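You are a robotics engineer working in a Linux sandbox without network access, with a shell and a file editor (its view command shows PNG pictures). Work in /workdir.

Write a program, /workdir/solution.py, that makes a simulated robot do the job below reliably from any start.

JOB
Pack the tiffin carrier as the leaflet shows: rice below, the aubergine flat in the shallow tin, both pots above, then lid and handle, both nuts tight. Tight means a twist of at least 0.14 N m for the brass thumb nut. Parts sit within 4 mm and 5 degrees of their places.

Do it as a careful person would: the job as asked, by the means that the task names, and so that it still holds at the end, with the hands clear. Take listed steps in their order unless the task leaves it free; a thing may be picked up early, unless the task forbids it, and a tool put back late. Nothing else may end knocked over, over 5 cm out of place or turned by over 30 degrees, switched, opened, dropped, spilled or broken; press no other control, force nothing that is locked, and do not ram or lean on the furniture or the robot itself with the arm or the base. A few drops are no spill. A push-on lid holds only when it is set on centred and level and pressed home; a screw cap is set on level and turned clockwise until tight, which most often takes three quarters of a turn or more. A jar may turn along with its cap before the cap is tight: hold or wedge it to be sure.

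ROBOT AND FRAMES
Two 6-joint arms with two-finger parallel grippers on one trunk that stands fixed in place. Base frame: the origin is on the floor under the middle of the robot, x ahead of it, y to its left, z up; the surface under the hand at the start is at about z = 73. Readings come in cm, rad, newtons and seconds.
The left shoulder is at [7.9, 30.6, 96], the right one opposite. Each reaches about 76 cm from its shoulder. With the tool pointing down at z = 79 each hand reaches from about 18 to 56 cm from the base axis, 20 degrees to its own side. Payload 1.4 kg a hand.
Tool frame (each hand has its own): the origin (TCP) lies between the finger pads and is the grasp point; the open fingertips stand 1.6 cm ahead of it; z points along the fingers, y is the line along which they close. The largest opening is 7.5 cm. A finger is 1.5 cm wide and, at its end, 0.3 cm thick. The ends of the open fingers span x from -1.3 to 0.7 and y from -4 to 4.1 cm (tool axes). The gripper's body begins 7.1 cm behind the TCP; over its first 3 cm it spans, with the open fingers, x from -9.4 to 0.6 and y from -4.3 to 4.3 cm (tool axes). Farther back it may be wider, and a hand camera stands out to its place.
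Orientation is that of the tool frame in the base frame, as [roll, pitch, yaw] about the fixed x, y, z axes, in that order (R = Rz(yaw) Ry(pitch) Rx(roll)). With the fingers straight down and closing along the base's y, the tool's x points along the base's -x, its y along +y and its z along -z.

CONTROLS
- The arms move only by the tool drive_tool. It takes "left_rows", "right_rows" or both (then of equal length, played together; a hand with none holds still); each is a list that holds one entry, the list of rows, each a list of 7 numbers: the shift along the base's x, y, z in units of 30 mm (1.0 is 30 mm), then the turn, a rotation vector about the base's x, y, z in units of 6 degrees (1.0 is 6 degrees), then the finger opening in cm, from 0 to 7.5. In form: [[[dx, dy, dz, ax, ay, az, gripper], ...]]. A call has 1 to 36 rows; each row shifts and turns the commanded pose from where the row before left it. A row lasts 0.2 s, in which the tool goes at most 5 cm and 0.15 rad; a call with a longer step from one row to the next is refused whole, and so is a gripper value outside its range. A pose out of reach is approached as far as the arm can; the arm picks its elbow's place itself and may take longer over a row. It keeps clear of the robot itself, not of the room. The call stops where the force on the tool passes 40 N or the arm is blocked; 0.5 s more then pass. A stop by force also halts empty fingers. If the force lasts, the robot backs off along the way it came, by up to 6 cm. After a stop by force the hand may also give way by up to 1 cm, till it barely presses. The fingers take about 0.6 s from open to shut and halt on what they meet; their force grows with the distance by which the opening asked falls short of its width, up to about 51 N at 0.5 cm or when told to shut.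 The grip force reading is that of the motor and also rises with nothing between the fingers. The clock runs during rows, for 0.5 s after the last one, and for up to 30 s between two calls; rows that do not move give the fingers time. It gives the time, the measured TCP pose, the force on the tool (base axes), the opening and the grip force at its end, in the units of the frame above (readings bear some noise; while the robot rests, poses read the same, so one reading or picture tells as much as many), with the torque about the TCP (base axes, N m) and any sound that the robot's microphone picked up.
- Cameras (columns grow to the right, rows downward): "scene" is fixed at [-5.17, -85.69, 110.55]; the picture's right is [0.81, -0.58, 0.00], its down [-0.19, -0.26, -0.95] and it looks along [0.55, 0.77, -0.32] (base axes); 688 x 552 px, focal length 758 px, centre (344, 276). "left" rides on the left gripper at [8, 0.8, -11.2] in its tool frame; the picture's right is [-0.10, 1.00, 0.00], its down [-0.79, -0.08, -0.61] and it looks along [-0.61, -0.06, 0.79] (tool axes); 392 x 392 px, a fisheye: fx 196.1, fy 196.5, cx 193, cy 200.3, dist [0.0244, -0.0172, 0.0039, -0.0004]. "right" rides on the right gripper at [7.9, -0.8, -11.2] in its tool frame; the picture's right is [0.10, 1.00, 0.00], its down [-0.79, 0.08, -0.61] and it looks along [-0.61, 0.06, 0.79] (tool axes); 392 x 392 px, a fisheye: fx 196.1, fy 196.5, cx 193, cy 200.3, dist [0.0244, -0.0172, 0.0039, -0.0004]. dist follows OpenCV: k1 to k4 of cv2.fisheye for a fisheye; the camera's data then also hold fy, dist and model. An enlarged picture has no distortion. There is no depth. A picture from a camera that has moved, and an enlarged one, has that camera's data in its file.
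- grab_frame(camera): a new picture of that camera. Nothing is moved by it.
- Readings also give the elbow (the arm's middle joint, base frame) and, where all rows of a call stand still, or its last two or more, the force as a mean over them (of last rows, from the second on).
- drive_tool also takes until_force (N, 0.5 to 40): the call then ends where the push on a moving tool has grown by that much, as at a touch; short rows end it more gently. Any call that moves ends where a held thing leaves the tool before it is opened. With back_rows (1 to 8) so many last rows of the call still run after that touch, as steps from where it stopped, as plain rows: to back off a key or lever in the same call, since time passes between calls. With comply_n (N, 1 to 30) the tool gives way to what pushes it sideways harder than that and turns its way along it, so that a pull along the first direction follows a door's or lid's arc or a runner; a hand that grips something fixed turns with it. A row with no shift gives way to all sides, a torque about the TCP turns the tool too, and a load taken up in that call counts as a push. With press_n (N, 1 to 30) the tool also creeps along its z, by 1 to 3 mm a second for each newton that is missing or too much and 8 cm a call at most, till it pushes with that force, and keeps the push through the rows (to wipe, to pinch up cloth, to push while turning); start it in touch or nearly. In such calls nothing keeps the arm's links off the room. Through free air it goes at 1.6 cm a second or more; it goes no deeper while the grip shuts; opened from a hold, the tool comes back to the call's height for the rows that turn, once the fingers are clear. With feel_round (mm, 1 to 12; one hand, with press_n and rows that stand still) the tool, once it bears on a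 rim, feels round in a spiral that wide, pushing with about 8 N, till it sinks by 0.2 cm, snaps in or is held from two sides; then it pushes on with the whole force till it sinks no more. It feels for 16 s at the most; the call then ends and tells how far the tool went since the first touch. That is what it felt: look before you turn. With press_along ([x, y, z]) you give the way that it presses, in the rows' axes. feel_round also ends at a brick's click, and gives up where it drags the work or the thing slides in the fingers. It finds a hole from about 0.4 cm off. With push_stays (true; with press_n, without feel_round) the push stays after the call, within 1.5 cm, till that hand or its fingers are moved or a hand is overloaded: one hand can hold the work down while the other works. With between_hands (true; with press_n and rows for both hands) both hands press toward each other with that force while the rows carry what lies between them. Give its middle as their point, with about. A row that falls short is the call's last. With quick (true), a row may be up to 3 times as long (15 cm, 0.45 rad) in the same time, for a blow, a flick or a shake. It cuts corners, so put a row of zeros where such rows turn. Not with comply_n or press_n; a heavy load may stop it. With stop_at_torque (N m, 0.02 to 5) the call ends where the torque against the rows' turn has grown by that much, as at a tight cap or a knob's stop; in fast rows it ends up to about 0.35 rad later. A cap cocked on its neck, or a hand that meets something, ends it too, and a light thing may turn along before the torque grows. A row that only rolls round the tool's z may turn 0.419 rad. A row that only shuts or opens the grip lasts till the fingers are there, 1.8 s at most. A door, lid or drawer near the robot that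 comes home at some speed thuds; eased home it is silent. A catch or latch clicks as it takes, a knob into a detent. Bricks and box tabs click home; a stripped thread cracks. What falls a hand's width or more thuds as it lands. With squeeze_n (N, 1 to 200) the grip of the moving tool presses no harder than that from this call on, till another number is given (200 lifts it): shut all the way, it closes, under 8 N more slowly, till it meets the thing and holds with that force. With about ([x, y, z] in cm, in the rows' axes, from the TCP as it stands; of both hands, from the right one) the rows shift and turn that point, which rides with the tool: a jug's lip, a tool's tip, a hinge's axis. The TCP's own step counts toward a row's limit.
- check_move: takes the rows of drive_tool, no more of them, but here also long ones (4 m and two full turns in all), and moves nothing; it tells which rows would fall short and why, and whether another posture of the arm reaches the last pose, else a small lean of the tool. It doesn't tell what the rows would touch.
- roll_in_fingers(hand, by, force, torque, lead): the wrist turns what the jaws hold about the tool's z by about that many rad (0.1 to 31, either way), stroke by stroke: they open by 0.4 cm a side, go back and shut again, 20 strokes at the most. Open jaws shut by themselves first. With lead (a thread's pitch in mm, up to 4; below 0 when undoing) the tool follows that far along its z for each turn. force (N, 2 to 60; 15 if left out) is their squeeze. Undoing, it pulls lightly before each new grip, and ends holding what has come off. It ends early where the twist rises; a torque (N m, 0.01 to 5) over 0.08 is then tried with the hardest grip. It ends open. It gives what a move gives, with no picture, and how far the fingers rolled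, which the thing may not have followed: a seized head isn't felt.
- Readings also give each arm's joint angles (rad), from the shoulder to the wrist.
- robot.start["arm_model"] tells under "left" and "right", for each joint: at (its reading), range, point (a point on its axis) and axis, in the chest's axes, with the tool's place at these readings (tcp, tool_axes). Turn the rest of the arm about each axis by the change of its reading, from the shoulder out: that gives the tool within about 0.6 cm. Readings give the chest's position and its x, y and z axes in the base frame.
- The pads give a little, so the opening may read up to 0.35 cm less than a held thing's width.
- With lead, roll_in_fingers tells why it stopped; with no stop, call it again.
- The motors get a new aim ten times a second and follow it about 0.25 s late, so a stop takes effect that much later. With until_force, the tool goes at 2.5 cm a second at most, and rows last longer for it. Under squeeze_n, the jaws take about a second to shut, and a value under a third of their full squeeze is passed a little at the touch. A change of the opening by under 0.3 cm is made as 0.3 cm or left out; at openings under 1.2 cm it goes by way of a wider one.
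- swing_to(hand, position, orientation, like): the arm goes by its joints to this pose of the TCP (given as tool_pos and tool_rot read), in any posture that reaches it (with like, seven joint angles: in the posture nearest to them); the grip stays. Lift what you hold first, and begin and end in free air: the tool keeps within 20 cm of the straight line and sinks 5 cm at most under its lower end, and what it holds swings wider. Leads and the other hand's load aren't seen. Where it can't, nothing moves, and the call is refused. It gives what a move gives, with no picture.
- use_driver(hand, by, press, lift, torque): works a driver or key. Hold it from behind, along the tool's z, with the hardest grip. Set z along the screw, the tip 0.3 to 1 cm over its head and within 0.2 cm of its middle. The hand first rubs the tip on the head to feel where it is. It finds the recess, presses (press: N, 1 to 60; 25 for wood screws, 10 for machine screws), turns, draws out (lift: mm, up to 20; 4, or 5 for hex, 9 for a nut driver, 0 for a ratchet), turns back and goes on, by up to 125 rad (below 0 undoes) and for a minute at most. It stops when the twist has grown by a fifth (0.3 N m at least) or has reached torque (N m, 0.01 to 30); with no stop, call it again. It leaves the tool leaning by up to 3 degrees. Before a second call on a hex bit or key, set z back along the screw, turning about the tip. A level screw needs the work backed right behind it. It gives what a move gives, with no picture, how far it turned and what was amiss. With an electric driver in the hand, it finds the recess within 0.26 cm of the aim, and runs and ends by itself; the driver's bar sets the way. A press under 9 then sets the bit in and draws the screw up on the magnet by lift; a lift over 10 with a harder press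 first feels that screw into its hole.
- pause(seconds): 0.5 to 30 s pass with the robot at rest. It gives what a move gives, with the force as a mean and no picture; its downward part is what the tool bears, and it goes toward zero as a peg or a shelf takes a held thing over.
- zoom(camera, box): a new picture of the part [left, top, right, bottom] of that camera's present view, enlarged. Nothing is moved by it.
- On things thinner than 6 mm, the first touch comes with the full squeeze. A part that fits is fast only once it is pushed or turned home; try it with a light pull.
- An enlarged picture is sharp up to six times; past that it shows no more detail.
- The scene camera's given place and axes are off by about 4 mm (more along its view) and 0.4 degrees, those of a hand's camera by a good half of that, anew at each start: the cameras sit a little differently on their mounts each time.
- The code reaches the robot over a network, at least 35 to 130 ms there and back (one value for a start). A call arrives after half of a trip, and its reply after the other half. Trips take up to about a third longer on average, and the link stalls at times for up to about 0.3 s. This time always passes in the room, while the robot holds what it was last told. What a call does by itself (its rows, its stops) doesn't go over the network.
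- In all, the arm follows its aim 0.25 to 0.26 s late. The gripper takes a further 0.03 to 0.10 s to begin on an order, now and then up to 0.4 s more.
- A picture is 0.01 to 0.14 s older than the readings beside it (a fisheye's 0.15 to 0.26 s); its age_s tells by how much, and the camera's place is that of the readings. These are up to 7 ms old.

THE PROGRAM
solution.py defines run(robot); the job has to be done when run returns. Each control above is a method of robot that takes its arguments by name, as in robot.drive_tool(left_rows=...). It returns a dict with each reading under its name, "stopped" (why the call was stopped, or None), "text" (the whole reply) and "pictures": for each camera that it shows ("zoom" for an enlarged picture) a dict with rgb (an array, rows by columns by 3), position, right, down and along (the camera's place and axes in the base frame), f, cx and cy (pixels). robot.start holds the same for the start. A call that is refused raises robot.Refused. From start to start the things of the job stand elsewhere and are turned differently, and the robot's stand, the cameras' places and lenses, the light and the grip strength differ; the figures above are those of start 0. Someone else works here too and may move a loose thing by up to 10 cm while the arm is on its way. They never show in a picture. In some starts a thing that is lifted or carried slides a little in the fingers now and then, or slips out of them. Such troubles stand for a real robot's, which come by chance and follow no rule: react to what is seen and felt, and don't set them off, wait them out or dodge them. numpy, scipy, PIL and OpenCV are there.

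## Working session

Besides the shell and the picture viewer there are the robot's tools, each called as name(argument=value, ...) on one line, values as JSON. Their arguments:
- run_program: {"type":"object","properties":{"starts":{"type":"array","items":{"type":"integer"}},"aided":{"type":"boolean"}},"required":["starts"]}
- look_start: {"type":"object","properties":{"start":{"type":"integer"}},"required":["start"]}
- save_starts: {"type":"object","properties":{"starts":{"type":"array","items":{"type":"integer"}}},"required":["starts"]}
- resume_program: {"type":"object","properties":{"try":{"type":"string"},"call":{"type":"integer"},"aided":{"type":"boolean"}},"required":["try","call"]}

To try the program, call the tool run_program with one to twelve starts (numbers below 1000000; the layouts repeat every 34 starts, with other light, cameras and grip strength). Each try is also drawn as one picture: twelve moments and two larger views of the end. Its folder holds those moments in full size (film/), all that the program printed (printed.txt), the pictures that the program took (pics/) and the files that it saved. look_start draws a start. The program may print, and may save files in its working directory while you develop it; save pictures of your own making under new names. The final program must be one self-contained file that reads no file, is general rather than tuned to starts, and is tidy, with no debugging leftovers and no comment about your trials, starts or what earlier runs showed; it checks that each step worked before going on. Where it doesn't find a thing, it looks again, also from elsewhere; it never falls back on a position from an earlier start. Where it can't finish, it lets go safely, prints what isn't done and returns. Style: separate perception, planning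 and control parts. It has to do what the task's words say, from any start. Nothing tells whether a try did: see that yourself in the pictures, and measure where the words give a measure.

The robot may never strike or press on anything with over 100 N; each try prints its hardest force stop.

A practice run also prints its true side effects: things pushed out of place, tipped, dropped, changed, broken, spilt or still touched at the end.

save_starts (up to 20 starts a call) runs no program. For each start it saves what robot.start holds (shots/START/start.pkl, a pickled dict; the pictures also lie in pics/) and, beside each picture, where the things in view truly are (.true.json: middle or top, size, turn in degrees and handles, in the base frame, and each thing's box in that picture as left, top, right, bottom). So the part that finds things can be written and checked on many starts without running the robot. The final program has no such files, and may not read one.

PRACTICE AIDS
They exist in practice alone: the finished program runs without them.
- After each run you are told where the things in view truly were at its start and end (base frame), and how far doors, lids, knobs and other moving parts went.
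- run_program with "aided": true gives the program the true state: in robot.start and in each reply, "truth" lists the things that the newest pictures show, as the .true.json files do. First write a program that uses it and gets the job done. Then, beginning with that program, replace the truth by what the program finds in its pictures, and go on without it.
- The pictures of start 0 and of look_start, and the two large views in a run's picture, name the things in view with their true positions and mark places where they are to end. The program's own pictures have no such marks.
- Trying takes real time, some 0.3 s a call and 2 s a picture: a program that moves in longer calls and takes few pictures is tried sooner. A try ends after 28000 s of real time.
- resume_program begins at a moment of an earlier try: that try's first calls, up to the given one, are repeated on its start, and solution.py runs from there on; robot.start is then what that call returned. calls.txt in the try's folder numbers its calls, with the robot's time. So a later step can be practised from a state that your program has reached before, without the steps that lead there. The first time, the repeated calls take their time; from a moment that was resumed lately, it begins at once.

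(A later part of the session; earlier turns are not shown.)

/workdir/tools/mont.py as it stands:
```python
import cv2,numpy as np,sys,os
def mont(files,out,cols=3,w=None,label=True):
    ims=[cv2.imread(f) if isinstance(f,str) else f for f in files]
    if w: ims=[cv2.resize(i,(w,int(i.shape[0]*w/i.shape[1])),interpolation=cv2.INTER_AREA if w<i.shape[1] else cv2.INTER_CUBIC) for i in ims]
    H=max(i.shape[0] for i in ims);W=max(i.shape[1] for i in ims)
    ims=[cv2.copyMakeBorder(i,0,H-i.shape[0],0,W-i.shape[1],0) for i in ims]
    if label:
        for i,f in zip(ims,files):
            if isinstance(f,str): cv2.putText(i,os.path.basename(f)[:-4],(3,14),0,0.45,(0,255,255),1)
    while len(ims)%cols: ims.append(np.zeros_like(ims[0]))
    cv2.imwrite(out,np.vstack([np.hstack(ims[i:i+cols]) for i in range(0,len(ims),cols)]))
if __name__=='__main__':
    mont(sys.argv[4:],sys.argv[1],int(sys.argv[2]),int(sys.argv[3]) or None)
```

```bash
cd /workdir; cat src/50_arm.py
```

```text
# =============================================================================
# Control: one arm
# =============================================================================

FAST, CAREFUL, SLOW = 3.2, 2.2, 0.7  # cm a row
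TURN_LENGTH = 25.0  # cm of travel that take as long as a turn of one rad
WRIST_SLACK = 1.4 * DEG
STILL, TCP = np.zeros(6), np.zeros(3)


class Failure(Exception):
    """The job cannot be finished."""


class Setback(Failure):
    """A step did not work out, but may at another attempt."""


class Stopped(Setback):
    """A move was cut short."""


class Arm:
    """Drives one hand through true poses."""

    def __init__(self, robot, estimate, side):
        self.robot, self.estimate, self.side = robot, estimate, side
        self.hand = estimate.add_hand(side, Linkage(robot.start['arm_model'][side], robot.start['chest position']))
        self.opening, self.torque = OPEN, 0.0
        self.note(robot.start)
        self.eye = Eye(robot, estimate, self.hand)

    def note(self, reply):
        self.hand.opening = reply[f'{self.side}_grip_width']
        self.torque = reply[f'{self.side}_wrist_torque'][2]
        turn = Rotation.from_euler('xyz', reply[f'{self.side}_tool_rot']).as_matrix()
        self.estimate.hand_moved(self.hand, pose(reply[f'{self.side}_tool_pos'], turn))

    def play(self, steps, **options):
        """Sends steps, each a shift and a rotation vector; tells why they were stopped, if they were."""
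        rows = [np.r_[step[:3] / 3, step[3:] / (6 * DEG), self.opening].round(5).tolist() for step in steps]
        for first in range(0, len(rows), 36):
            try:
                reply = self.robot.drive_tool(**{f'{self.side}_rows': [rows[first:first + 36]]}, **options)
            except self.robot.Refused as refusal:
                return str(refusal)
            self.note(reply)
            if reply['stopped'] or 'out of reach' in reply['text']:
                return reply['stopped']
        return None

    def steps_along(self, path, speed):
        """Steps from the present reading through some true poses, gentle at both ends."""
        path = [self.hand.pose, *path]
        ways = np.cumsum([0] + [1e-6 + max(np.multiply(gap(*pair), (1, TURN_LENGTH))) for pair in zip(path, path[1:])])
        count = int(ways[-1] / speed) + (2 if ways[-1] > speed else 1)
        paces = np.minimum(np.arange(count) + 1, count - np.arange(count)).clip(max=2)
        places = np.interp(np.cumsum(paces) / paces.sum() * ways[-1], ways, np.arange(len(path)) - 1e-9)
        readings = [self.hand.reading] + [
            self.hand.reading_for(between(*path[int(place):int(place) + 2], place % 1)) for place in places]
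        return [np.r_[(new - old)[:3, 3], rotvec(new[:3, :3] @ old[:3, :3].T)]
                for old, new in zip(readings, readings[1:])]

    def follow(self, path, speed, rest=2):
        if stopped := self.play(self.steps_along(path, speed) + [STILL] * rest):
            raise Stopped(stopped)
        distance, angle = gap(self.hand.pose, path[-1])
        if distance > 3 or angle > 0.25:
            raise Stopped('the arm fell short')

    def nudge(self, centre, shift, yaw):
        """Shifts a point of the tool by the three large joints, since those of the wrist stick."""
        reading = self.hand.reading
        _, axes, points = self.hand.linkage.solve(reading)
        angles = np.zeros(6)
        angles[:3] = np.linalg.solve(np.cross(axes, carry(reading, centre) - points)[:3].T, shift)
        angles[5] = (angles[0] - yaw) * (abs(yaw) > 0.25 * DEG)
        step = np.r_[angles @ np.cross(axes, reading[:3, 3] - points), angles @ axes]
        if stopped := self.play([step, STILL, STILL]):
            raise Stopped(stopped)

    def miss(self, target, centre):
        """The shift of a point of the tool and the turn that are still to be made."""
        return (carry(target, centre) - carry(self.hand.pose, centre),
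                rotvec(target[:3, :3] @ self.hand.pose[:3, :3].T))

    def approach(self, target, speed, centre=TCP):
        """Goes straight to a pose, but leaves out a turn that is too small for the wrist."""
        shift, turn = self.miss(target, centre)
        self.follow([target if np.linalg.norm(turn) > WRIST_SLACK else pose(shift) @ self.hand.pose], speed)

    def settle(self, target, tolerance, centre=TCP, reach=1.0, tries=6):
        """Brings the soft arm to a pose, as judged within some reach of a point of the tool.

        Tells how far off it stays.
        """
        for left in range(tries, -1, -1):
            shift, turn = self.miss(target, centre)
            off = np.linalg.norm(np.r_[shift * (1, 1, 0.5), reach * turn[2]])
            crooked = np.linalg.norm(turn) > WRIST_SLACK and left > tries - 3
            if not left or off < tolerance and not crooked:
                return off
            if crooked or off > 0.5 or shift[2] < -0.4:
                self.approach(target, SLOW if off < 1 else CAREFUL, centre)
            else:
                self.nudge(centre, shift, turn[2] * (reach * abs(turn[2]) > tolerance / 2))

    def turning(self, axis, angle, speed):
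        """Steps that turn the hand clockwise about the z axis of a frame."""
        path = [axis @ turned(-part) @ inverse(axis) @ self.hand.pose for part in np.linspace(0, angle, 24)]
        return np.array(self.steps_along(path, speed * TURN_LENGTH))

    def swivel(self, steps, **options):
        return self.play([*steps, STILL, STILL], quick=bool(abs(steps[:, 3:]).max() > 0.14), **options)

    def press(self, **options):
        """Presses what is held lightly down."""
        down = -self.hand.reading[:3, :3] @ self.hand.pose[2, :3]
        self.play([STILL] * 12, press_n=4.5, press_along=down.tolist(), **options)

    def grip(self, opening, squeeze=200):
        if opening != self.opening:
            self.opening = opening
            self.play([STILL] * 2, squeeze_n=squeeze)
```

```bash
cd /workdir; W=250 tools/lg 018 77 590 690 | cut -c1-250; echo; P=1 W=250 tools/lg 018 70 684 712 | cut -c1-330
```

```text
[c590 p268] discover right frame [31.5 -5.6 82.8] t0 err[.9 .7 .] T0 | missing []
[c591 p269] confirm nut [30.4 -45.5 74.8] t4 err[-.4 -. -.2] T0; s(0.5) 1.22/1.5 .21/0.2; again True frame [31. -5.7 82.9] t0 err[.4 .6 .1] T0 -50 -30.0
[c593 p270] discover right frame [31. -5.7 82.9] t0 err[.4 .6 .1] T0 | missing []
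[c594 p271] confirm nut [30.4 -45.6 74.8] t4 err[-.4 -.1 -.2] T0; s(0.15) .28/0.4 .18/0.7 .09/1.0; s(0.08) .15/0.9 .11/0.9 .07/0.9; grip right .0 -> 2.48 17.2
[c601 p271] INSERT nut right [35.8 -11.2 92.6] hd-140 ln11 room-.94
[c602 p271] SHORT (row 29: joint 6 at its end (1 is at the shoulder); short by 1.2 cm and .087 rad)
[c602 p271] SETBACK the arm fell short
[c602 p271] STEP g []
[c604 p273] obs nut [39.2 -20.1 90.4] t1 err[-.1 -.1 -.] T5
[c604 p273] SET DOWN nut [41.84 -39.46 74.1]; went right [41.7 -39.4 78.1] hd-31 ln11 room1.03 off [.25 .02]
[c607 p275] obs nut [41.7 -39.4 77.1] t1 err[-.2 -.3 -.1] T4; s(0.25) .71/1.3 .11/1.3
[c609 p275] release nut [41.8 -39.4 74.9] t1 err[-.1 -.3 -2.3] T4; open4.5
[c613 p277] confirm nut [41.9 -39.5 74.9] t0 err[-.2 -.3 -.1] T0
[c613 p277] PICK nut right [41.6 -39.4 76.2] hd-17 ln11 room1.10 cost1.7; open4.5; went right [41.6 -39.4 80.7] hd-17 ln11 room0.95 off [.11 .]; s(0.5) .09/0.3
[c616 p279] confirm nut [41.9 -39.4 74.9] t0 err[-.2 -.2 -.1] T0; s(0.5) 1.26/0.3 .20/0.4
[c619 p281] confirm nut [41.9 -39.5 74.9] t0 err[-.2 -.3 -.1] T0; s(0.15) .35/0.2 .09/0.3; s(0.08) .10/0.4 .07/0.4; grip right .0 -> 2.51 16.2
[c624 p281] INSERT nut right [35.5 -11.6 92.6] hd40 ln11 room0.54; went right [35.5 -11.6 94.7] hd40 ln11 room0.46 off [.44 .]
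[c628 p284] obs nut rel [7.43 .52 18.82] ax[.1 -.1] y43.2 TRUE [7.27 .5 19.] t0 y-14.0 F[30.6, -6.3, 82.8] -30.0 0; s(0.3) .63/1.8 .23/0.4; s(0.15) .37/0.4 .06/1.0
[c633 p287] obs nut rel [7.39 -.01 18.37] ax[-.2 -.9] y45.3 TRUE [7.17 -.04 18.5] t1 y-12.0 F[30.6, -6.3, 82.8] -30.0 0; s(0.08) .34/1.0 .10/0.8 .04/1.1
[c638 p290] obs nut rel [7.34 .04 17.74] ax[-.1 -1.] y45.5 TRUE [7.16 -.02 17.9] t1 y-12.0 F[30.6, -6.3, 82.8] -30.0 0; s(0.1) .14/1.2 .20/0.8 .17/0.8 .22/0.5 .07/0.9; PRESS {} []
[c646 p293] obs nut rel [7.5 -. 15.86] ax[-.2 -.7] y46.8 TRUE [7.18 -.03 16.1] t1 y-12.0 F[30.6, -6.3, 82.8] -30.0 0
[c646 p293] release nut rel [7.5 -. 15.86] ax[-.2 -.7] y46.8 ; open4.5
[c647 p293] SOUND ['heard: thud']
[c651 p296] UNSEEN nut rel [7.55 . 15.85] ax[-.1 -.8] y47.0 TRUE [12.88 -.34 -.01] t0 y-20.0 F[30.6, -6.3, 82.8] -30.0 0
[c651 p296] SETBACK the nut does not sit right
[c651 p296] STEP g []; again True frame [30.5 -6. 82.8] t0 err[-.1 .3 .] T0 -32 -30.0
[c652 p297] discover left frame [30.5 -6. 82.8] t0 err[-.1 .3 .] T0 | missing ['nut']; again True frame [30.5 -6.4 82.8] t0 err[-.1 -.1 .] T0 -31 -30.0
[c654 p299] discover right frame [30.5 -6.4 82.8] t0 err[-.1 -.1 .] T0; nut [38.5 -16.5 74.9] t0 err[-.1 -.1 -.1] T0 | missing []
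[c654 p299] PICK nut right [25.6 -41.7 76.2] hd45 ln11 room0.53 cost1.7; open4.5; went right [25.6 -41.7 80.7] hd45 ln11 room0.59 off [.24 .01]; s(0.5) .17/0.5
[c657 p301] confirm nut [25.7 -41.4 75.] t0 err[-.3 -. -.] T0; s(0.5) 1.40/0.5 .12/0.4
[c660 p303] confirm nut [25.6 -41.5 75.] t0 err[-.4 -.1 -.] T0; s(0.15) .17/0.7 .07/1.2; s(0.08) .07/1.2; grip right .0 -> 2.51 17.1
[c664 p303] INSERT nut right [36.7 -10.5 92.7] hd29 ln11 room0.51; went right [36.7 -10.5 94.8] hd29 ln11 room0.43 off [.25 .02]
[c668 p306] obs nut rel [7.52 .12 18.65] ax[.3 -.8] y15.8 TRUE [7.49 .13 18.69] t1 y-87.0 F[30.6, -6.3, 82.8] -30.0 0; s(0.3) .32/1.2 .29/1.0; s(0.15) .33/1.0 .10/0.9
[c673 p309] obs nut rel [7.33 -.08 18.28] ax[.5 -.3] y15.7 TRUE [7.36 -.07 18.3] t1 y-87.0 F[30.6, -6.3, 82.8] -30.0 0; s(0.08) .31/0.9 .15/1.0 .08/0.9
[c678 p312] obs nut rel [7.39 .07 17.63] ax[.5 -.5] y15.8 TRUE [7.39 .08 17.7] t1 y-87.0 F[30.6, -6.3, 82.8] -30.0 0; s(0.1) .09/1.0; PRESS {} []
[c682 p315] obs nut rel [7.43 .15 16.14] ax[.4 -.8] y16.0 TRUE [7.39 .12 16.3] t0 y-87.0 F[30.6, -6.3, 82.8] -30.0 0
[c682 p315] release nut rel [7.43 .15 16.14] ax[.4 -.8] y16.0 ; open4.5
[c687 p318] obs nut rel [7.46 .11 16.09] ax[-.6 -.1] y15.9 TRUE [7.4 .11 16.3] t0 y-87.0 F[30.6, -6.3, 82.8] -30.0 0
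[c687 p318] DONE nut
[c687 p318] STEP screw_down []; stroke left inf 15; stroke right 5.8 195; went right [37.2 -10.5 95.1] hd135 ln0 room0.26 off [.31 .02]


[c684 p297] confirm nut [46.2 -33.9 75.] t0 err[.5 .3 -.] T0; s(0.15) .25/0.6 .02/0.8; s(0.08) .08/0.7; grip right .0 -> 2.52 16.9
[c688 p297] INSERT nut right [38.5 -12.3 92.6] hd30 ln10 room0.44; went right [38.6 -12.3 94.7] hd30 ln10 room0.36 off [.23 .]; p297 nut 65 ; p298 boar 97 bar 70 fram 46 plat 95 nut 79 nut 64 ; p299 fram 49s12 bar 73 nut! 60v82p35 
[c692 p300] obs nut rel [-7.54 -.09 18.53] ax[-. -.3] y60.4 TRUE [-7.58 -.19 18.51] t0 y61.0 F[32.0, -8.8, 82.8] -31.0 0; s(0.3) .27/0.5; s(0.15) .18/0.5 .20/0.8 .07/0.6; p300 fram! 38v23p100 bar 67 nut 61 ; p301 boar 91 bar 71 fram 46 plat 97 nut 72 nut 62 ; p302 fram 57 bar 69 nut! 61v83p34 
[c697 p303] UNSEEN nut rel [-7.4 .08 18.5] ax[-.1 -.5] y60.6 TRUE [-7.47 -.03 18.5] t0 y61.0 F[32.0, -8.8, 82.8] -31.0 0
[c697 p303] SETBACK the nut is not to be seen in the fingers
[c697 p303] STEP g []; p303 fram! 37v23p100 bar 65 nut! 37v29p100 ; again True frame [32.2 -8.1 82.9] t0 err[.2 .7 .1] T0 150 -31.0
[c698 p304] discover left frame [32.2 -8.1 82.9] t0 err[.2 .7 .1] T0 | missing []; p305 boar 93 bar 67 fram 48 plat 97 nut 85 nut! 61v100p49 ; p306 fram 50s12 bar 75 nut 63 
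[c701 p307] obs nut rel [-7.39 .12 18.64] ax[-.3 -.9] y60.7 TRUE [-7.47 -.08 18.6] t0 y61.0 F[32.0, -8.8, 82.8] -31.0 0
[c701 p307] SET DOWN nut [33.15 5.22 74.08]; went right [33.1 5.2 78.] hd1 ln11 room0.72 off [.18 .01]; p307 fram! 30v22p100 bar 65 nut 49 ; p308 boar 96 fram 71 plat 94 nut 79 
[c704 p309] obs nut [33.1 5.1 77.1] t0 err[-.2 .2 .1] T0; s(0.25) .71/0.4 .07/0.3
[c706 p309] release nut [33.1 5.1 75.] t0 err[-.2 .2 -2.] T0; open4.5; p309 nut 62 ; p310 boar 92 fram 67s13 plat 93 nut 79 
[c710 p311] confirm nut [33.2 5.1 74.9] t0 err[. .2 -.1] T0
[c710 p311] PICK nut right [33. 5. 76.1] hd16 ln11 room0.80 cost1.8; open4.5; went right [33. 5. 80.6] hd16 ln11 room0.67 off [.21 .01]; s(0.5) .19/0.9; p311 nut 61 ; p312 boar 96 fram 73s17 plat 90 nut 75 
```

```bash
cd /workdir; W=250 tools/lg 018 89 296 345 | cut -c1-250; echo; P=1 W=250 tools/lg 018 91 712 730 | cut -c1-330; sed -n 692,705p runs/018_start91/log.txt | cut -c1-150
```

```text
[c296 p135] release round rel [2.64 -1.6 5.84] ax[-.7 -.4] y-30.2 ; open6.4
[c301 p138] obs round rel [2.61 -1.45 5.73] ax[.2 -.5] y-30.1 TRUE [2.59 -1.47 5.64] t0 y81.0 F[34.4, -7.2, 82.8] -28.0 0
[c301 p138] DONE round
[c301 p138] STEP pack ['round']
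[c301 p138] PICK round right [61.5 -44.4 78.6] hd-62 ln43 room0.28 cost9.6; open5.5; went left [29. 22. 99.5] hd-81 ln55 room0.36 off [.32 .03]
[c305 p139] discover left | missing ['bar']; went right [61.6 -44.4 83.1] hd-62 ln43 room0.18 off [.47 .02]; s(0.5) .40/1.0
[c308 p141] confirm round [62.3 -44.2 77.4] t1 err[24.7 -37. -3.3] T0; s(0.5) 1.40/1.3 .28/2.1 .22/0.4
[c312 p143] confirm round [62.1 -43.8 77.3] t1 err[24.5 -36.6 -3.4] T0; s(0.15) .47/1.1 .24/1.4 .14/0.4; s(0.08) .36/0.4 .07/0.5; grip right .0 -> .03 .0
[c317 p143] SETBACK the fingers missed the round
[c317 p143] STEP g []
[c319 p143] PICK round right [61.5 -43.9 78.4] hd13 ln33 room0.34 cost6.6; open6.2; went right [61.5 -43.9 82.9] hd13 ln33 room0.26 off [.56 .02]; s(0.5) .36/1.0
[c322 p144] discover right | missing ['round']
[c323 p145] SETBACK the round is not where it was
[c323 p145] STEP g []; went right [52. -40. 99.5] hd-0 ln32 room0.61 off [.73 .03]
[c327 p147] discover right dal [64.2 -46.8 75.7] t1 err[-.5 -.8 -.2] T0 | missing ['round']
[c327 p147] discover right | missing ['round']; went right [52. -46. 99.5] hd-30 ln32 room0.49 off [.53 .01]
[c329 p148] discover right | missing ['round']; went right [40. -34. 99.5] hd-0 ln32 room0.74 off [.27 .03]
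[c331 p149] discover right | missing ['round']; went right [52. -22. 99.5] hd0 ln32 room0.62 off [.38 .03]
[c333 p150] discover right | missing ['round']; went right [28. -46. 99.5] hd-30 ln15 room0.38 off [.33 .02]
[c335 p151] discover right | missing ['round']; went right [28. -22. 99.5] hd30 ln15 room0.37 off [.35 .01]
[c339 p154] discover right | missing ['round']; went right [40. -10. 99.5] hd30 ln32 room0.73 off [.28 .02]
[c343 p157] discover right | missing ['round']; went right [26. -31. 99.5] hd72 ln35 room0.14 off [.33 .02]; went left [52. 10. 99.5] hd-30 ln32 room0.59 off [.17 .03]


[c712 p281] obs nut rel [-7.41 .05 15.62] ax[-. .] y0.0 TRUE [-7.31 -.11 15.71] t0 y-28.0 F[36.7, 6.7, 82.8] -120.0 0
[c712 p281] STEP pack ['nut']
[c712 p281] PICK nut right [26.3 -28.7 76.2] hd75 ln33 room0.36 cost2.7; open4.5; went left [26. 31. 99.5] hd-67 ln35 room0.15 off [.36 .01]; p281 fram 51s10 bar 67 nut 74s10 ; went right [26.3 -28.7 80.7] hd75 ln33 room0.42 off [.34 .01]; s(0.5) .30/0.8; p282 boar 90 fram 56 bar 53 plat! 19v100p99 ; p283 boar 80 fram 47 plat! 9
[c720 p285] discover right | missing ['nut']; p285 ?nut 50s12v100p100 ?nut 55s24v100p82 
[c721 p286] SETBACK the nut is not where it was
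[c721 p286] STEP g []; went right [28. -28. 99.5] hd-0 ln15 room0.39 off [.35 .02]; p286 nut! 13v100p0 ; p287 boar 83 fram 55 bar 58 plat! 22v100p99 
[c725 p288] discover right nut [34.5 -23.9 74.9] t0 err[-.3 .1 -.1] T0 | missing []
[c725 p288] PICK nut right [34.4 -24.5 76.1] hd75 ln33 room0.63 cost2.6; open4.5; went right [34.4 -24.5 80.6] hd75 ln33 room0.69 off [.37 .02]; s(0.5) .36/1.4 .22/0.5; p288 ?nut 81v100p91 ; p289 boar 90 fram! 42v20p100 plat! 5v33p100 nut 75 
[c730 p290] confirm nut [34.6 -23.8 74.9] t0 err[-.2 .2 -.1] T0; s(0.5) 1.29/0.6 .16/0.5; p290 nut 76 ; p291 boar 86 fram 46 plat! 38v29p77 nut 74 
[c712 p281 t877 w1810 u78] obs nut rel [-7.41  0.05 15.62] ax[-0.  0.] y0.0 sd[0.01 0.01 0.02] TRUE [-7.31 -0.11 15.71] t0 y-28.0 F[36.7, 6.7, 82.8] -
[c712 p281 t877 w1810 u78] STEP pack ['nut']
[c712 p281 t877 w1811 u78] PICK nut right [ 26.3 -28.7  76.2] hd75 ln33 room0.36 cost2.7
    open4.5
    went left [26.  31.  99.5] hd-67 ln35 room0.15 off [0.36 0.01]
    p281 fram 51s10 bar 67 nut 74s10 
    went right [ 26.3 -28.7  80.7] hd75 ln33 room0.42 off [0.34 0.01]
    s(0.5) 0.30/0.8
    p282 boar 90 fram 56 bar 53 plat! 19v100p99 
    p283 boar 80 fram 47 plat! 9v51p96 nut! 10v100p0 
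    p284 ?nut 53s11v100p97 ?nut 52s14v100p70 
[c720 p285 t888 w1833 u81] discover right  | missing ['nut']
    p285 ?nut 50s12v100p100 ?nut 55s24v100p82 
[c721 p286 t888 w1835 u82] SETBACK the nut is not where it was
```

```bash
cd /workdir; grep -c again runs/018_start*/log.txt | tr '\n' ' ' | sed 's/runs.018_start//g; s/.log.txt//g'; echo; grep -B1 "again" runs/018_start{62,70,77,87,89,91,95,97,99}/log.txt | sed 's/runs.018_start//; s/.log.txt//' | cut -c1-170 | head -50; grep "  p2\(6[5-9]\|8[2-9]\|9[0-6]\) " runs/018_start77/log.txt | cut -c1-150; grep "discover" runs/018_start89/log.txt | grep -i "round\|dal" | head -14 | cut -c1-260
```

```text
62:2 70:2 73:0 75:5 77:5 79:0 87:0 89:1 91:0 95:1 97:2 99:3 
62-[c643 p300 t750 w1707 u86] obs nut rel [ 7.27 -0.   17.13] ax[ 1.2 -0.8] y-15.5 sd[0.03 0.03 0.03] TRUE [ 7.22 -0.08 17.21] t1 y0.0 F[34.0, 6.6, 82.8] -121.0 0
62:[c644 p300 t760 w1739 u86] STOPPED drive_tool stopped in row 12 (left hand): it sank and bears again, or is held from two sides; the commanded pose is now the measured
--
62-[c800 p341 t1006 w2255 u98] obs nut rel [-7.5   0.09 17.06] ax[0.6 0.7] y75.3 sd[0.04 0.08 0.08] TRUE [-7.55  0.16 17.21] t3 y-12.0 F[34.2, 6.7, 82.8] -123.0 0
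62:[c801 p341 t1024 w2306 u98] STOPPED drive_tool stopped in row 12 (right hand): it sank and bears again, or is held from two sides; the commanded pose is now the measur
--
70-    p251 fram 60s12 bar 69 
70:    again True frame [32.1 -8.2 82.9] t0 err[0.  0.7 0.1] T0 151 -29.0
--
70-    p303 fram! 37v23p100 bar 65 nut! 37v29p100 
70:    again True frame [32.2 -8.1 82.9] t0 err[0.2 0.7 0.1] T0 150 -31.0
--
77-    p267 fram 56 bar 71 
77:    again True frame [31.5 -5.6 82.8] t0 err[0.9 0.7 0. ] T0 -128 -30.0
--
77-    p269 nut 78 
77:    again True frame [31.  -5.7 82.9] t0 err[0.4 0.6 0.1] T0 -50 -30.0
--
77-    p296 fram 65 bar! 27v80p50 nut! 56v95p1 
77:    again True frame [30.5 -6.  82.8] t0 err[-0.1  0.3  0. ] T0 -32 -30.0
77-[c652 p297 t775 w1628 u95] discover left frame [30.5 -6.  82.8] t0 err[-0.1  0.3  0. ] T0 | missing ['nut']
77:    again True frame [30.5 -6.4 82.8] t0 err[-0.1 -0.1  0. ] T0 -31 -30.0
--
77-[c835 p352 t1067 w2241 u118] obs nut rel [-7.33 -0.1  17.18] ax[-0.7  0. ] y15.5 sd[0.03 0.03 0.03] TRUE [-7.38 -0.24 17.19] t0 y-33.0 F[30.7, -6.3, 82.8] -31.0 0
77:[c836 p352 t1078 w2272 u118] STOPPED drive_tool stopped in row 12 (right hand): it sank and bears again, or is held from two sides; the commanded pose is now the measu
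--
89-[c820 p344 t1045 w2133 u103] obs nut rel [-7.28  0.06 17.16] ax[0.5 0.5] y-30.3 sd[0.03 0.03 0.03] TRUE [-7.3   0.06 17.23] t1 y75.0 F[34.3, -6.8, 82.8] -32.0 0
89:[c821 p344 t1060 w2180 u103] STOPPED drive_tool stopped in row 12 (right hand): it sank and bears again, or is held from two sides; the commanded pose is now the measu
--
95-[c631 p286 t780 w1612 u81] obs nut rel [-7.71  0.04 17.18] ax[0.3 1. ] y59.9 sd[0.03 0.03 0.03] TRUE [-7.63 -0.22 17.22] t0 y-75.0 F[34.1, 6.3, 82.8] -121.0 0
95:[c632 p286 t799 w1675 u81] STOPPED drive_tool stopped in row 12 (right hand): it sank and bears again, or is held from two sides; the commanded pose is now the measure
--
97-    p156 fram 71 roun 77 
97:    again False frame [31.3 -1.8 82.8] t0 err[-0.4  0.2 -0. ] T0 151 -30.0
--
97-[c731 p306 t940 w2033 u89] obs nut rel [-7.22 -0.1  17.03] ax[-1.6 -0.3] y-30.8 sd[0.04 0.03 0.03] TRUE [-7.24  0.03 17.14] t5 y-16.0 F[31.6, -1.9, 82.8] -31.0 0
97:[c732 p306 t952 w2071 u89] STOPPED drive_tool stopped in row 12 (right hand): it sank and bears again, or is held from two sides; the commanded pose is now the measure
--
99-    p138 roun 73 
99:    again True frame [33.4 -2.3 82.9] t0 err[-0.5  1.4  0.1] T0 -31 152.0
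--
99-    p155 fram 64 roun 86 
99:    again False frame [33.6 -3.9 82.9] t0 err[-0.3 -0.2  0.1] T0 -28 152.0
--
99-    p252 fram 68 bar 63s14 
99:    again True frame [33.4 -3.6 82.9] t0 err[-0.5  0.1  0.1] T0 -30 152.0
    p265 boar! 41v46p100 bar 61 fram 75 plat 98 
    p266 fram 71 bar 74 
    p267 fram 56 bar 71 
    p268 boar 90 fram! 35v96p100 bar 75 nut 69 nut 90 
    p269 nut 78 
    p282 boar 80 bar! 23v96p57 fram! 33s11v86p100 plat 94 nut 65 
    p283 fram! 28v10p100 bar! 26s11v26p100 nut 84 
    p284 fram 50s19 bar! 28v77p33 nut 67 
    p285 boar 66 bar! 22v92p74 fram! 33v81p100 plat 93 nut 66 
    p286 fram! 31v12p100 bar! 25s15v24p100 nut 86 
    p287 fram 51 bar! 30v79p43 nut 72 
    p288 boar 80 bar! 21s19v94p73 fram! 34v79p100 plat 93 nut 64 
    p289 fram! 39v12p100 bar! 27s19v24p100 nut 85 
    p290 fram 50 bar! 29v79p53 nut 74 
    p291 boar 76 bar! 23v84p76 fram! 39v79p100 plat 80 nut 70 
    p292 fram! 35v12p100 bar! 35v12p100 nut 84 
    p293 fram 62 bar! 34v80p50 nut 74 
    p294 boar 85 bar! 24s18v89p70 fram! 37v76p100 plat 91 nut! 0v100p0 
    p295 fram! 27v15p100 bar! 27s13v15p100 nut! 1v100p0 
    p296 fram 65 bar! 27v80p50 nut! 56v95p1 
[c24 p15 t29 w71 u7] discover left frame [51.1 -8.2 82.8] t0 err[-0.1 -0.6 -0. ] T0; rice [56.6 12.4 76.6] t0 err[-0.1 -0.5 -0. ] T0; shallow [39.5 10.4 75.7] t0 err[-0.2 -0.4 -0. ] T0; round [42.6 32.8 74.7] t16 err[-0.1 -0.4  0.2] T17; round [50.6 26.2 75.7]
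[c35 p24 t41 w95 u10] discover right round [ 59.2 -44.2  79.9] t1 err[  8.5 -70.8   4.3] T0; deep [ 56.6 -28.2  76.6] t0 err[-0.2 -0.6 -0. ] T0; dal [ 63.7 -45.4  75.9] t0 err[-0.1 -0.7 -0. ] T0; chutney [ 53.3 -45.5  75.9] t0 err[-0.2 -0.7 -0. ] T0; lid [ 39.
[c112 p59 t154 w281 u25] discover left round [28.7 29.8 75.7] t9 err[-0.2 -0.8  0.4] T9 | missing []
[c322 p144 t402 w787 u49] discover right  | missing ['round']
[c327 p147 t406 w796 u50] discover right dal [ 64.2 -46.8  75.7] t1 err[-0.5 -0.8 -0.2] T0 | missing ['round']
[c327 p147 t406 w796 u50] discover right  | missing ['round']
[c329 p148 t410 w801 u50] discover right  | missing ['round']
[c331 p149 t413 w806 u51] discover right  | missing ['round']
[c333 p150 t416 w810 u51] discover right  | missing ['round']
[c335 p151 t420 w816 u51] discover right  | missing ['round']
[c339 p154 t424 w824 u52] discover right  | missing ['round']
[c343 p157 t427 w833 u53] discover right  | missing ['round']
[c347 p159 t435 w844 u54] discover left  | missing ['round']
[c351 p162 t439 w854 u55] discover left  | missing ['round']
```

```bash
cd /workdir; python3 tools/mont.py /tmp/m.png 4 440 runs/018_start77/dbg/{268,270,288,289,290,291,292,293}.jpg
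```

```text
(no output)
```

View /tmp/m.png

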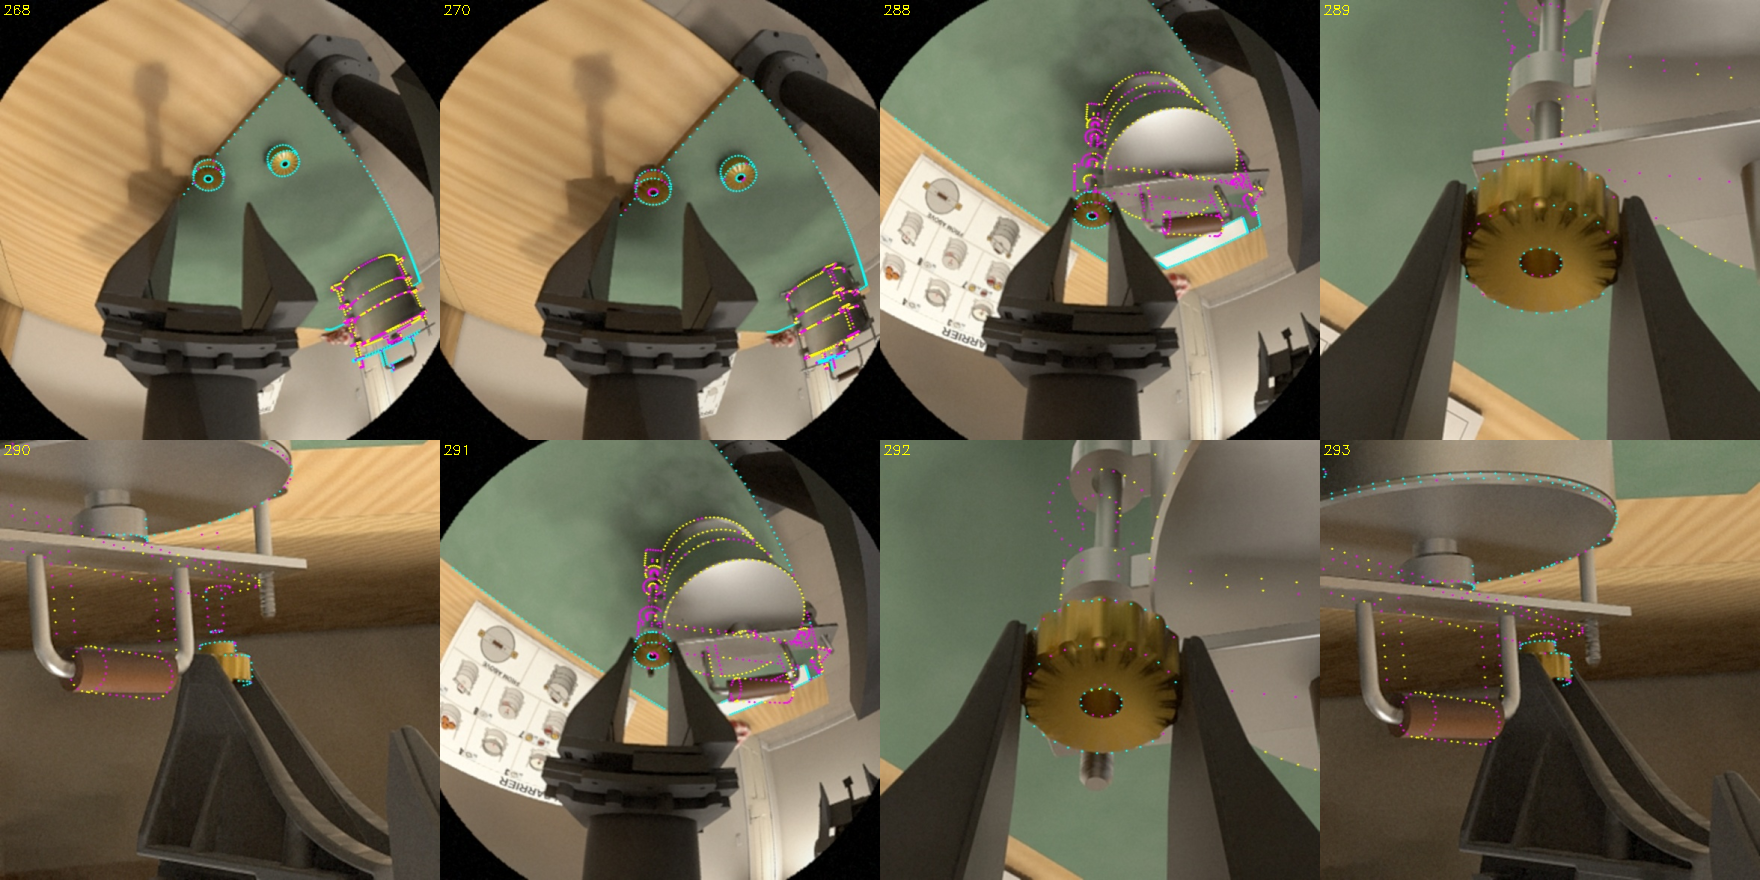

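```bash
cd /workdir; tail -n +31 tools/replay.py; cat tools/bench.py; cat tools/ed.py; W=250 tools/lg 018 75 | grep -A22 "PROBE lose" | grep -v "confirm\|STEP" | sed -n 18,40p | cut -c1-200
```

```text
            s.step()
            if c2:break
        return s.last
    def grab_frame(s,camera,box=None):
        for _ in range(99):
            c,ch=s.step()
            if ch:raise End
            if c[2].get('pictures'):
                _flush();D.pic+=1
                if c[1]['camera']!=camera or bool(box)!=(c[0]=='zoom') or box and abs(np.subtract(box,c[1]['box']).reshape(2,2).mean(0)).max()>25:continue
                D.truth=c[2].get('truth');return {'pictures':{'zoom' if box else camera:picture(c)}}
    zoom=grab_frame
def replay(run,start,call,index,show='obs|UNSEEN|confirm|SETB'):
    D.robot=r=Replay(run,start,call);D.log=io.StringIO();D.im=None
    r.pk=pk=_unmerge(_U(open(f'/workdir/runs/{int(run):03d}_start{start}/state_{call}.pkl','rb')).load())
    r.last=next((c[2] for c in r.cs[:call][::-1] if c[0]=='drive_tool'),r.start)
    Eye.discover=lambda e:0;Planner.parking=lambda *a:NO_MOVE
    Planner.route=lambda s,h,e:[e]
    try:pk.pack(*LEAFLET[index][1:])
    except (End,Setback):pass
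    _flush()
    for q in D.log.getvalue().split('\n'):
        if re.search(show,q):print(re.sub(r' t\d+ w\d+ u\d+| y-?[\d.]+| F\[.*','',re.sub(' +',' ',q)))
    return pk
if __name__=='__main__':
    for a in sys.argv[1:]:print(a);replay(*map(int,a.split(':')),**({'show':os.environ['S']} if 'S' in os.environ else {}))
# bench.py RUN shapes [k=v ..]: replays the perception of recorded pack steps; prints errors
from replay import *
import multiprocessing as mp
def steps(run,kinds):
    out=[]
    for d in sorted(glob.glob(f'/workdir/runs/{int(run):03d}_start*')):
        s=int(d.split('start')[-1]);k=0
        for q in open(d+'/log.txt'):
            m=re.match(r"\[c(\d+) .*STEP pack \['(\w+)'\]",q)
            if m:
                if m[2] in kinds and s!=42:out.append((int(run),s,int(m[1]),k))
                k+=1
    return out
def settle(a,*x,**k):a.play([STILL]);return 0
Arm.settle=settle;Arm.follow=settle;Arm.approach=settle
Arm.miss=lambda *a:(np.zeros(3),np.zeros(3))
_old={}
exec(open('/tmp/src_015/44_plan.py').read().replace('class Planner','class OldPlanner')) if 0 else 0
def one(a):
    run,s,c,k=a
    L_=open(f'/workdir/runs/{run:03d}_start{s}/log.txt').read();i=L_.index('STEP pack',L_.index(f'[c{c} '))
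    m=re.search(r'PICK [\w ]+? (left|right) \[([^]]*)\]',L_[i:])
    if not m:return a,[],[]
    side,at=m[1],np.array(m[2].split(),float)
    if 'SET DOWN' in L_[i:L_.find('INSERT',i)]:return a,[],[]
    Planner.packing=lambda p,h,b,g,place=None:Move((h.side!=side)*99+np.linalg.norm(b.centre-at)/100,h,np.eye(4),g)
    Planner.opening=lambda *a:5.0;Packer.set_up=lambda s:0
    Packer.sits=lambda *a:True
    try:replay(*a,show='^zzz')
    except Exception as e:return a,[],['EXC'+repr(e)[:60]]
    E=[];bad=[]
    for q in D.log.getvalue().split('\n'):
        if os.environ.get('V') and re.search('obs|UNSEEN|confirm|SETB|^ +p',q):print(re.sub(r' t\d+ w\d+ u\d+| y-?[\d.]+| F\[.*| sd\[[^]]*\]','',re.sub(' +',' ',q)))
        m=re.search(r'rel \[([^]]*)\] ax\[([^]]*)\].*TRUE \[([^]]*)\] t(\d+)',q)
        if m and 'obs' in q:
            e=np.array(m[1].split(),float)-np.array(m[3].split(),float);E.append((np.hypot(*e[:2]),e[2],np.hypot(*np.array(m[2].split(),float))-int(m[4])))
        if 'UNSEEN' in q or 'SETBACK' in q:bad.append(q.split('] ')[1][:40])
    return a,E,bad
if __name__=='__main__':
    for kv in sys.argv[3:]:k,v=kv.split('=');P[k]=float(v)
    if not os.environ.get('V'):
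        import replay as R_;R_._draw=lambda *a:0
    S=steps(sys.argv[1],sys.argv[2].split(','))
    if os.environ.get('V'):S=[a for a in S if f'{a[1]}:{a[2]}' in os.environ['V'].split(',')];res=list(map(one,S))
    else:res=mp.Pool(2).map(one,S,1)
    A=np.array([e for _,E,_ in res for e in E])
    print(P,len(res),'steps',len(A),'obs; xy',np.percentile(A[:,0],[50,90,97,100]),'|z|',np.percentile(abs(A[:,1]),[50,90,97,100]),'zmean %.2f'%np.median(A[:,1]),'tilt',np.percentile(abs(A[:,2]),[50,90,100]))
    print('  ',[(f'{a[1]}:{a[2]}',np.abs(E).max(0).round(1).tolist() if E else 0,*bad) for a,E,bad in res if bad or E and (np.abs(E).max(0)>(.35,.45,7)).any()])
def _p(f): return '/workdir/'+(f if '.' in f else f'src/{f}.py')
def sub(f,a,b):
    f=_p(f);s=open(f).read();assert s.count(a)==1,(f,a,s.count(a));open(f,'w').write(s.replace(a,b))
def span(f,a,z,b):
    "replace from the start of a up to (not including) z"
    f=_p(f);s=open(f).read();assert s.count(a)==1,(f,a,s.count(a));i=s.index(a);j=s.index(z,i+1) if z else len(s);open(f,'w').write(s[:i]+b+s[j:])
[c403 p181] obs deep rel [-.02 .04 8.32] ax[-. .2] y0.4 TRUE [.01 .02 8.3] t0 y1.0 F[33.8, -6.3, 82.8] -23.0 0
[c403 p181] DONE deep tin
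--
[c540 p240] PROBE lose
[c540 p240] INSERT handle right [33.9 -6.7 94.] hd137 ln-11 room0.38; went right [33.9 -6.7 97.2] hd137 ln-11 room0.25 off [.47 .01]
[c544 p243] obs bar rel [.03 .64 18.96] ax[8.6 -3.7] y-1.2 TRUE [-.8 1.03 18.63] t21 y-19.0 F[33.8, -6.3, 82.8] -23.0 0; s(0.3) .77/9.5 .26/1.3; s(0.15) .31/1.3 .12/1.5 .12/0.5
[c550 p246] obs bar rel [-.58 .96 18.55] ax[.7 -2.3] y0.1 TRUE [-.62 .41 18.2] t16 y-18.0 F[33.8, -6.3, 82.8] -23.0 0; s(0.08) 1.20/2.4 .05/0.3
[c554 p249] obs bar rel [-.22 .03 17.75] ax[.2 -.6] y0.3 TRUE [-.23 -.54 17.4] t14 y-18.0 F[33.8, -6.3, 82.8] -23.0 0; s(0.05) .25/0.7 .10/0.1 .07/0.2 .17/0.4 .06/0.3 .07/0.1 .03/0.3
[c564 p252] obs bar rel [. -.2 16.06] ax[-.2 -.5] y0.7 TRUE [. -.78 15.8] t13 y-19.0 F[33.8, -6.3, 82.8] -23.0 0; s(0.1) .27/1.0 .08/0.8 .04/0.6
[c567 p252] release bar rel [.35 -.2 15.47] ax[-1.6 -.] y0.1 ; open3.5
[c572 p255] obs bar rel [.28 -.48 15.33] ax[. .2] y3.2 TRUE [.31 -.53 15.2] t0 y-19.0 F[33.8, -6.3, 82.8] -23.0 0
[c572 p255] SETBACK the handle does not sit right
[c573 p256] discover left frame [33.8 -6.4 82.8] t0 err[. -.1 .] T0 | missing []; again True frame [34. -6.7 82.8] t0 err[.2 -.4 .] T0 -22 -23.0
[c574 p257] discover right frame [34. -6.7 82.8] t0 err[.2 -.4 .] T0 | missing []
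[c574 p257] PICK handle right [34. -7.4 94.1] hd138 ln0 room0.36 cost1.4; open3.5; went right [34. -7.4 98.6] hd138 ln0 room0.18 off [.24 .01]; s(0.5) .24/0.7
[c584 p261] INSERT handle right [33.8 -6.7 93.9] hd-22 ln-1 room0.33
[c587 p264] obs bar rel [.08 -.48 15.88] ax[.1 -.4] y-19.9 TRUE [.11 -.48 15.8] t1 y-20.0 F[33.8, -6.3, 82.8] -23.0 0; s(0.15) 1.35/160.1 .18/0.5 .06/0.3
[c592 p267] obs bar rel [-.42 .05 18.37] ax[.7 .2] y0.1 TRUE [-.36 .05 18.3] t1 y1.0 F[33.8, -6.3, 82.8] -23.0 0; s(0.08) .54/0.8 .12/0.7 .04/0.6
[c597 p270] obs bar rel [-.02 -.03 17.79] ax[.5 .1] y-.3 TRUE [.03 -.1 17.8] t1 y0.0 F[33.8, -6.3, 82.8] -23.0 0; s(0.05) .15/0.6 .07/1.0 .06/0.9 .04/0.9
[c605 p273] obs bar rel [-.15 -.1 16.06] ax[5.4 -.3] y0.3 TRUE [-.14 -.18 16.01] t5 y1.0 F[33.8, -6.3, 82.8] -23.0 0
[c609 p276] obs bar rel [-.12 -.02 18.52] ax[5.3 -.5] y0.2 TRUE [-.07 -.06 18.51] t5 y1.0 F[33.8, -6.3, 82.8] -23.0 0; s(0.15) .13/5.3 .28/1.1 .19/0.6 .07/0.8
[c615 p279] obs bar rel [-.15 -.1 18.37] ax[.7 .3] y0.3 TRUE [-.06 -.17 18.4] t1 y1.0 F[33.8, -6.3, 82.8] -23.0 0; s(0.08) .38/0.9 .06/0.8
[c619 p282] obs bar rel [-.08 -.02 17.81] ax[.7 .] y0.1 TRUE [-.01 -.03 17.8] t1 y1.0 F[33.8, -6.3, 82.8] -23.0 0; s(0.05) .18/0.7 .16/0.8 .09/0.8 .06/1.0 .13/1.0 .02/0.8
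```

```bash
cd /workdir; grep "  p2\(4[1-9]\|5[0-2]\) " runs/018_start75/log.txt | cut -c1-150; python3 tools/mont.py /tmp/m.png 3 588 runs/018_start75/dbg/{241,242,243,247,248,249}.jpg; for s in 62 70 77 87 89 91 95 97 99; do echo -n "$s: "; grep "obs bar rel" runs/018_start$s/log.txt | sed 's/.*ax\[\([^]]*\)\].*\] \(t[0-9]*\) .*/\1 \2;/' | tr -s ' ' | tr '\n' ' '; echo; done
```

```text
    p241 boar 42 bar! 30s21v71p100 fram 82 plat 95 
    p242 fram 83 bar! 25s10v69p89 
    p243 fram! 41s26v54p100 ~bar 52v86p97 
    p244 boar! 38v58p100 bar 56s38 fram 81 plat 94 
    p245 fram 80 bar 62 
    p246 fram! 34s11v54p100 bar! 32v91p80 
    p247 boar! 35v57p100 bar 62 fram 87 plat 97 
    p248 fram 94 bar 61 
    p249 fram! 42s20v54p100 bar! 34s12v94p80 
    p250 boar! 33v53p100 bar 63 fram 81 plat 96 
    p251 fram 79 bar 60 
    p252 fram! 37v58p100 bar! 42v87p91 
62: -3.2 0.8 t2; 0.9 0.3 t3; 1.3 1.3 t2; -2.1 2.5 t4; -2.7 3.4 t4; 0.4 1. t2; 0.7 0.8 t2; 0.9 1.4 t2; -0.4 0. t0; 
70: -1. -1.2 t1;  0.3 -0.2 t0;  0.4 -0.3 t0;  0.3 -0.3 t1;  0.4 -0. t0; 
77: 0. 0.1 t0; 0. 0.1 t0; -0.1 -0.1 t0; -6.3 0.5 t7; -8. 0.8 t8; -0.4 -0. t0; -0.1 -0.1 t0; -0. -0.3 t0; -0.3 0.2 t0; 
87: -0.9 0. t1; -0.2 0.3 t0; -0.2 0.5 t0; -0.1 0.5 t0; -0. -0.1 t0; 
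89: -0.5 -1.1 t1; 0.2 0.2 t0; 0.4 0.4 t0;  5.3 -0.1 t5; 5.7 0.9 t6; 0. 0.2 t0; -0.3 -0. t1; -0.4 -0.2 t1; 0. 0.7 t0; 
91:  0. -1.7 t2; 0.2 0.3 t0; -0.3 0.4 t0; 0.6 0.7 t0; -0.2 0.3 t0; 
95: -0.4 -0.8 t1; -0.4 -0.7 t1; -0. 0.5 t0;  4.7 -0.4 t5; 4.4 0.1 t4;  0.9 -0.5 t1;  0.9 -0.8 t1; -0. -0.2 t0; 0.2 0.1 t0; 
97: -0.4 0.6 t1; -0.5 0.3 t0; -0.5 0.2 t0; -0.5 0.6 t1; -0.5 0.7 t0; 
99:  1.5 -0.2 t2;  0. -0.1 t0;  0.1 -0.2 t0;  0.6 -0.3 t1; -0.1 -0.3 t0; 
```

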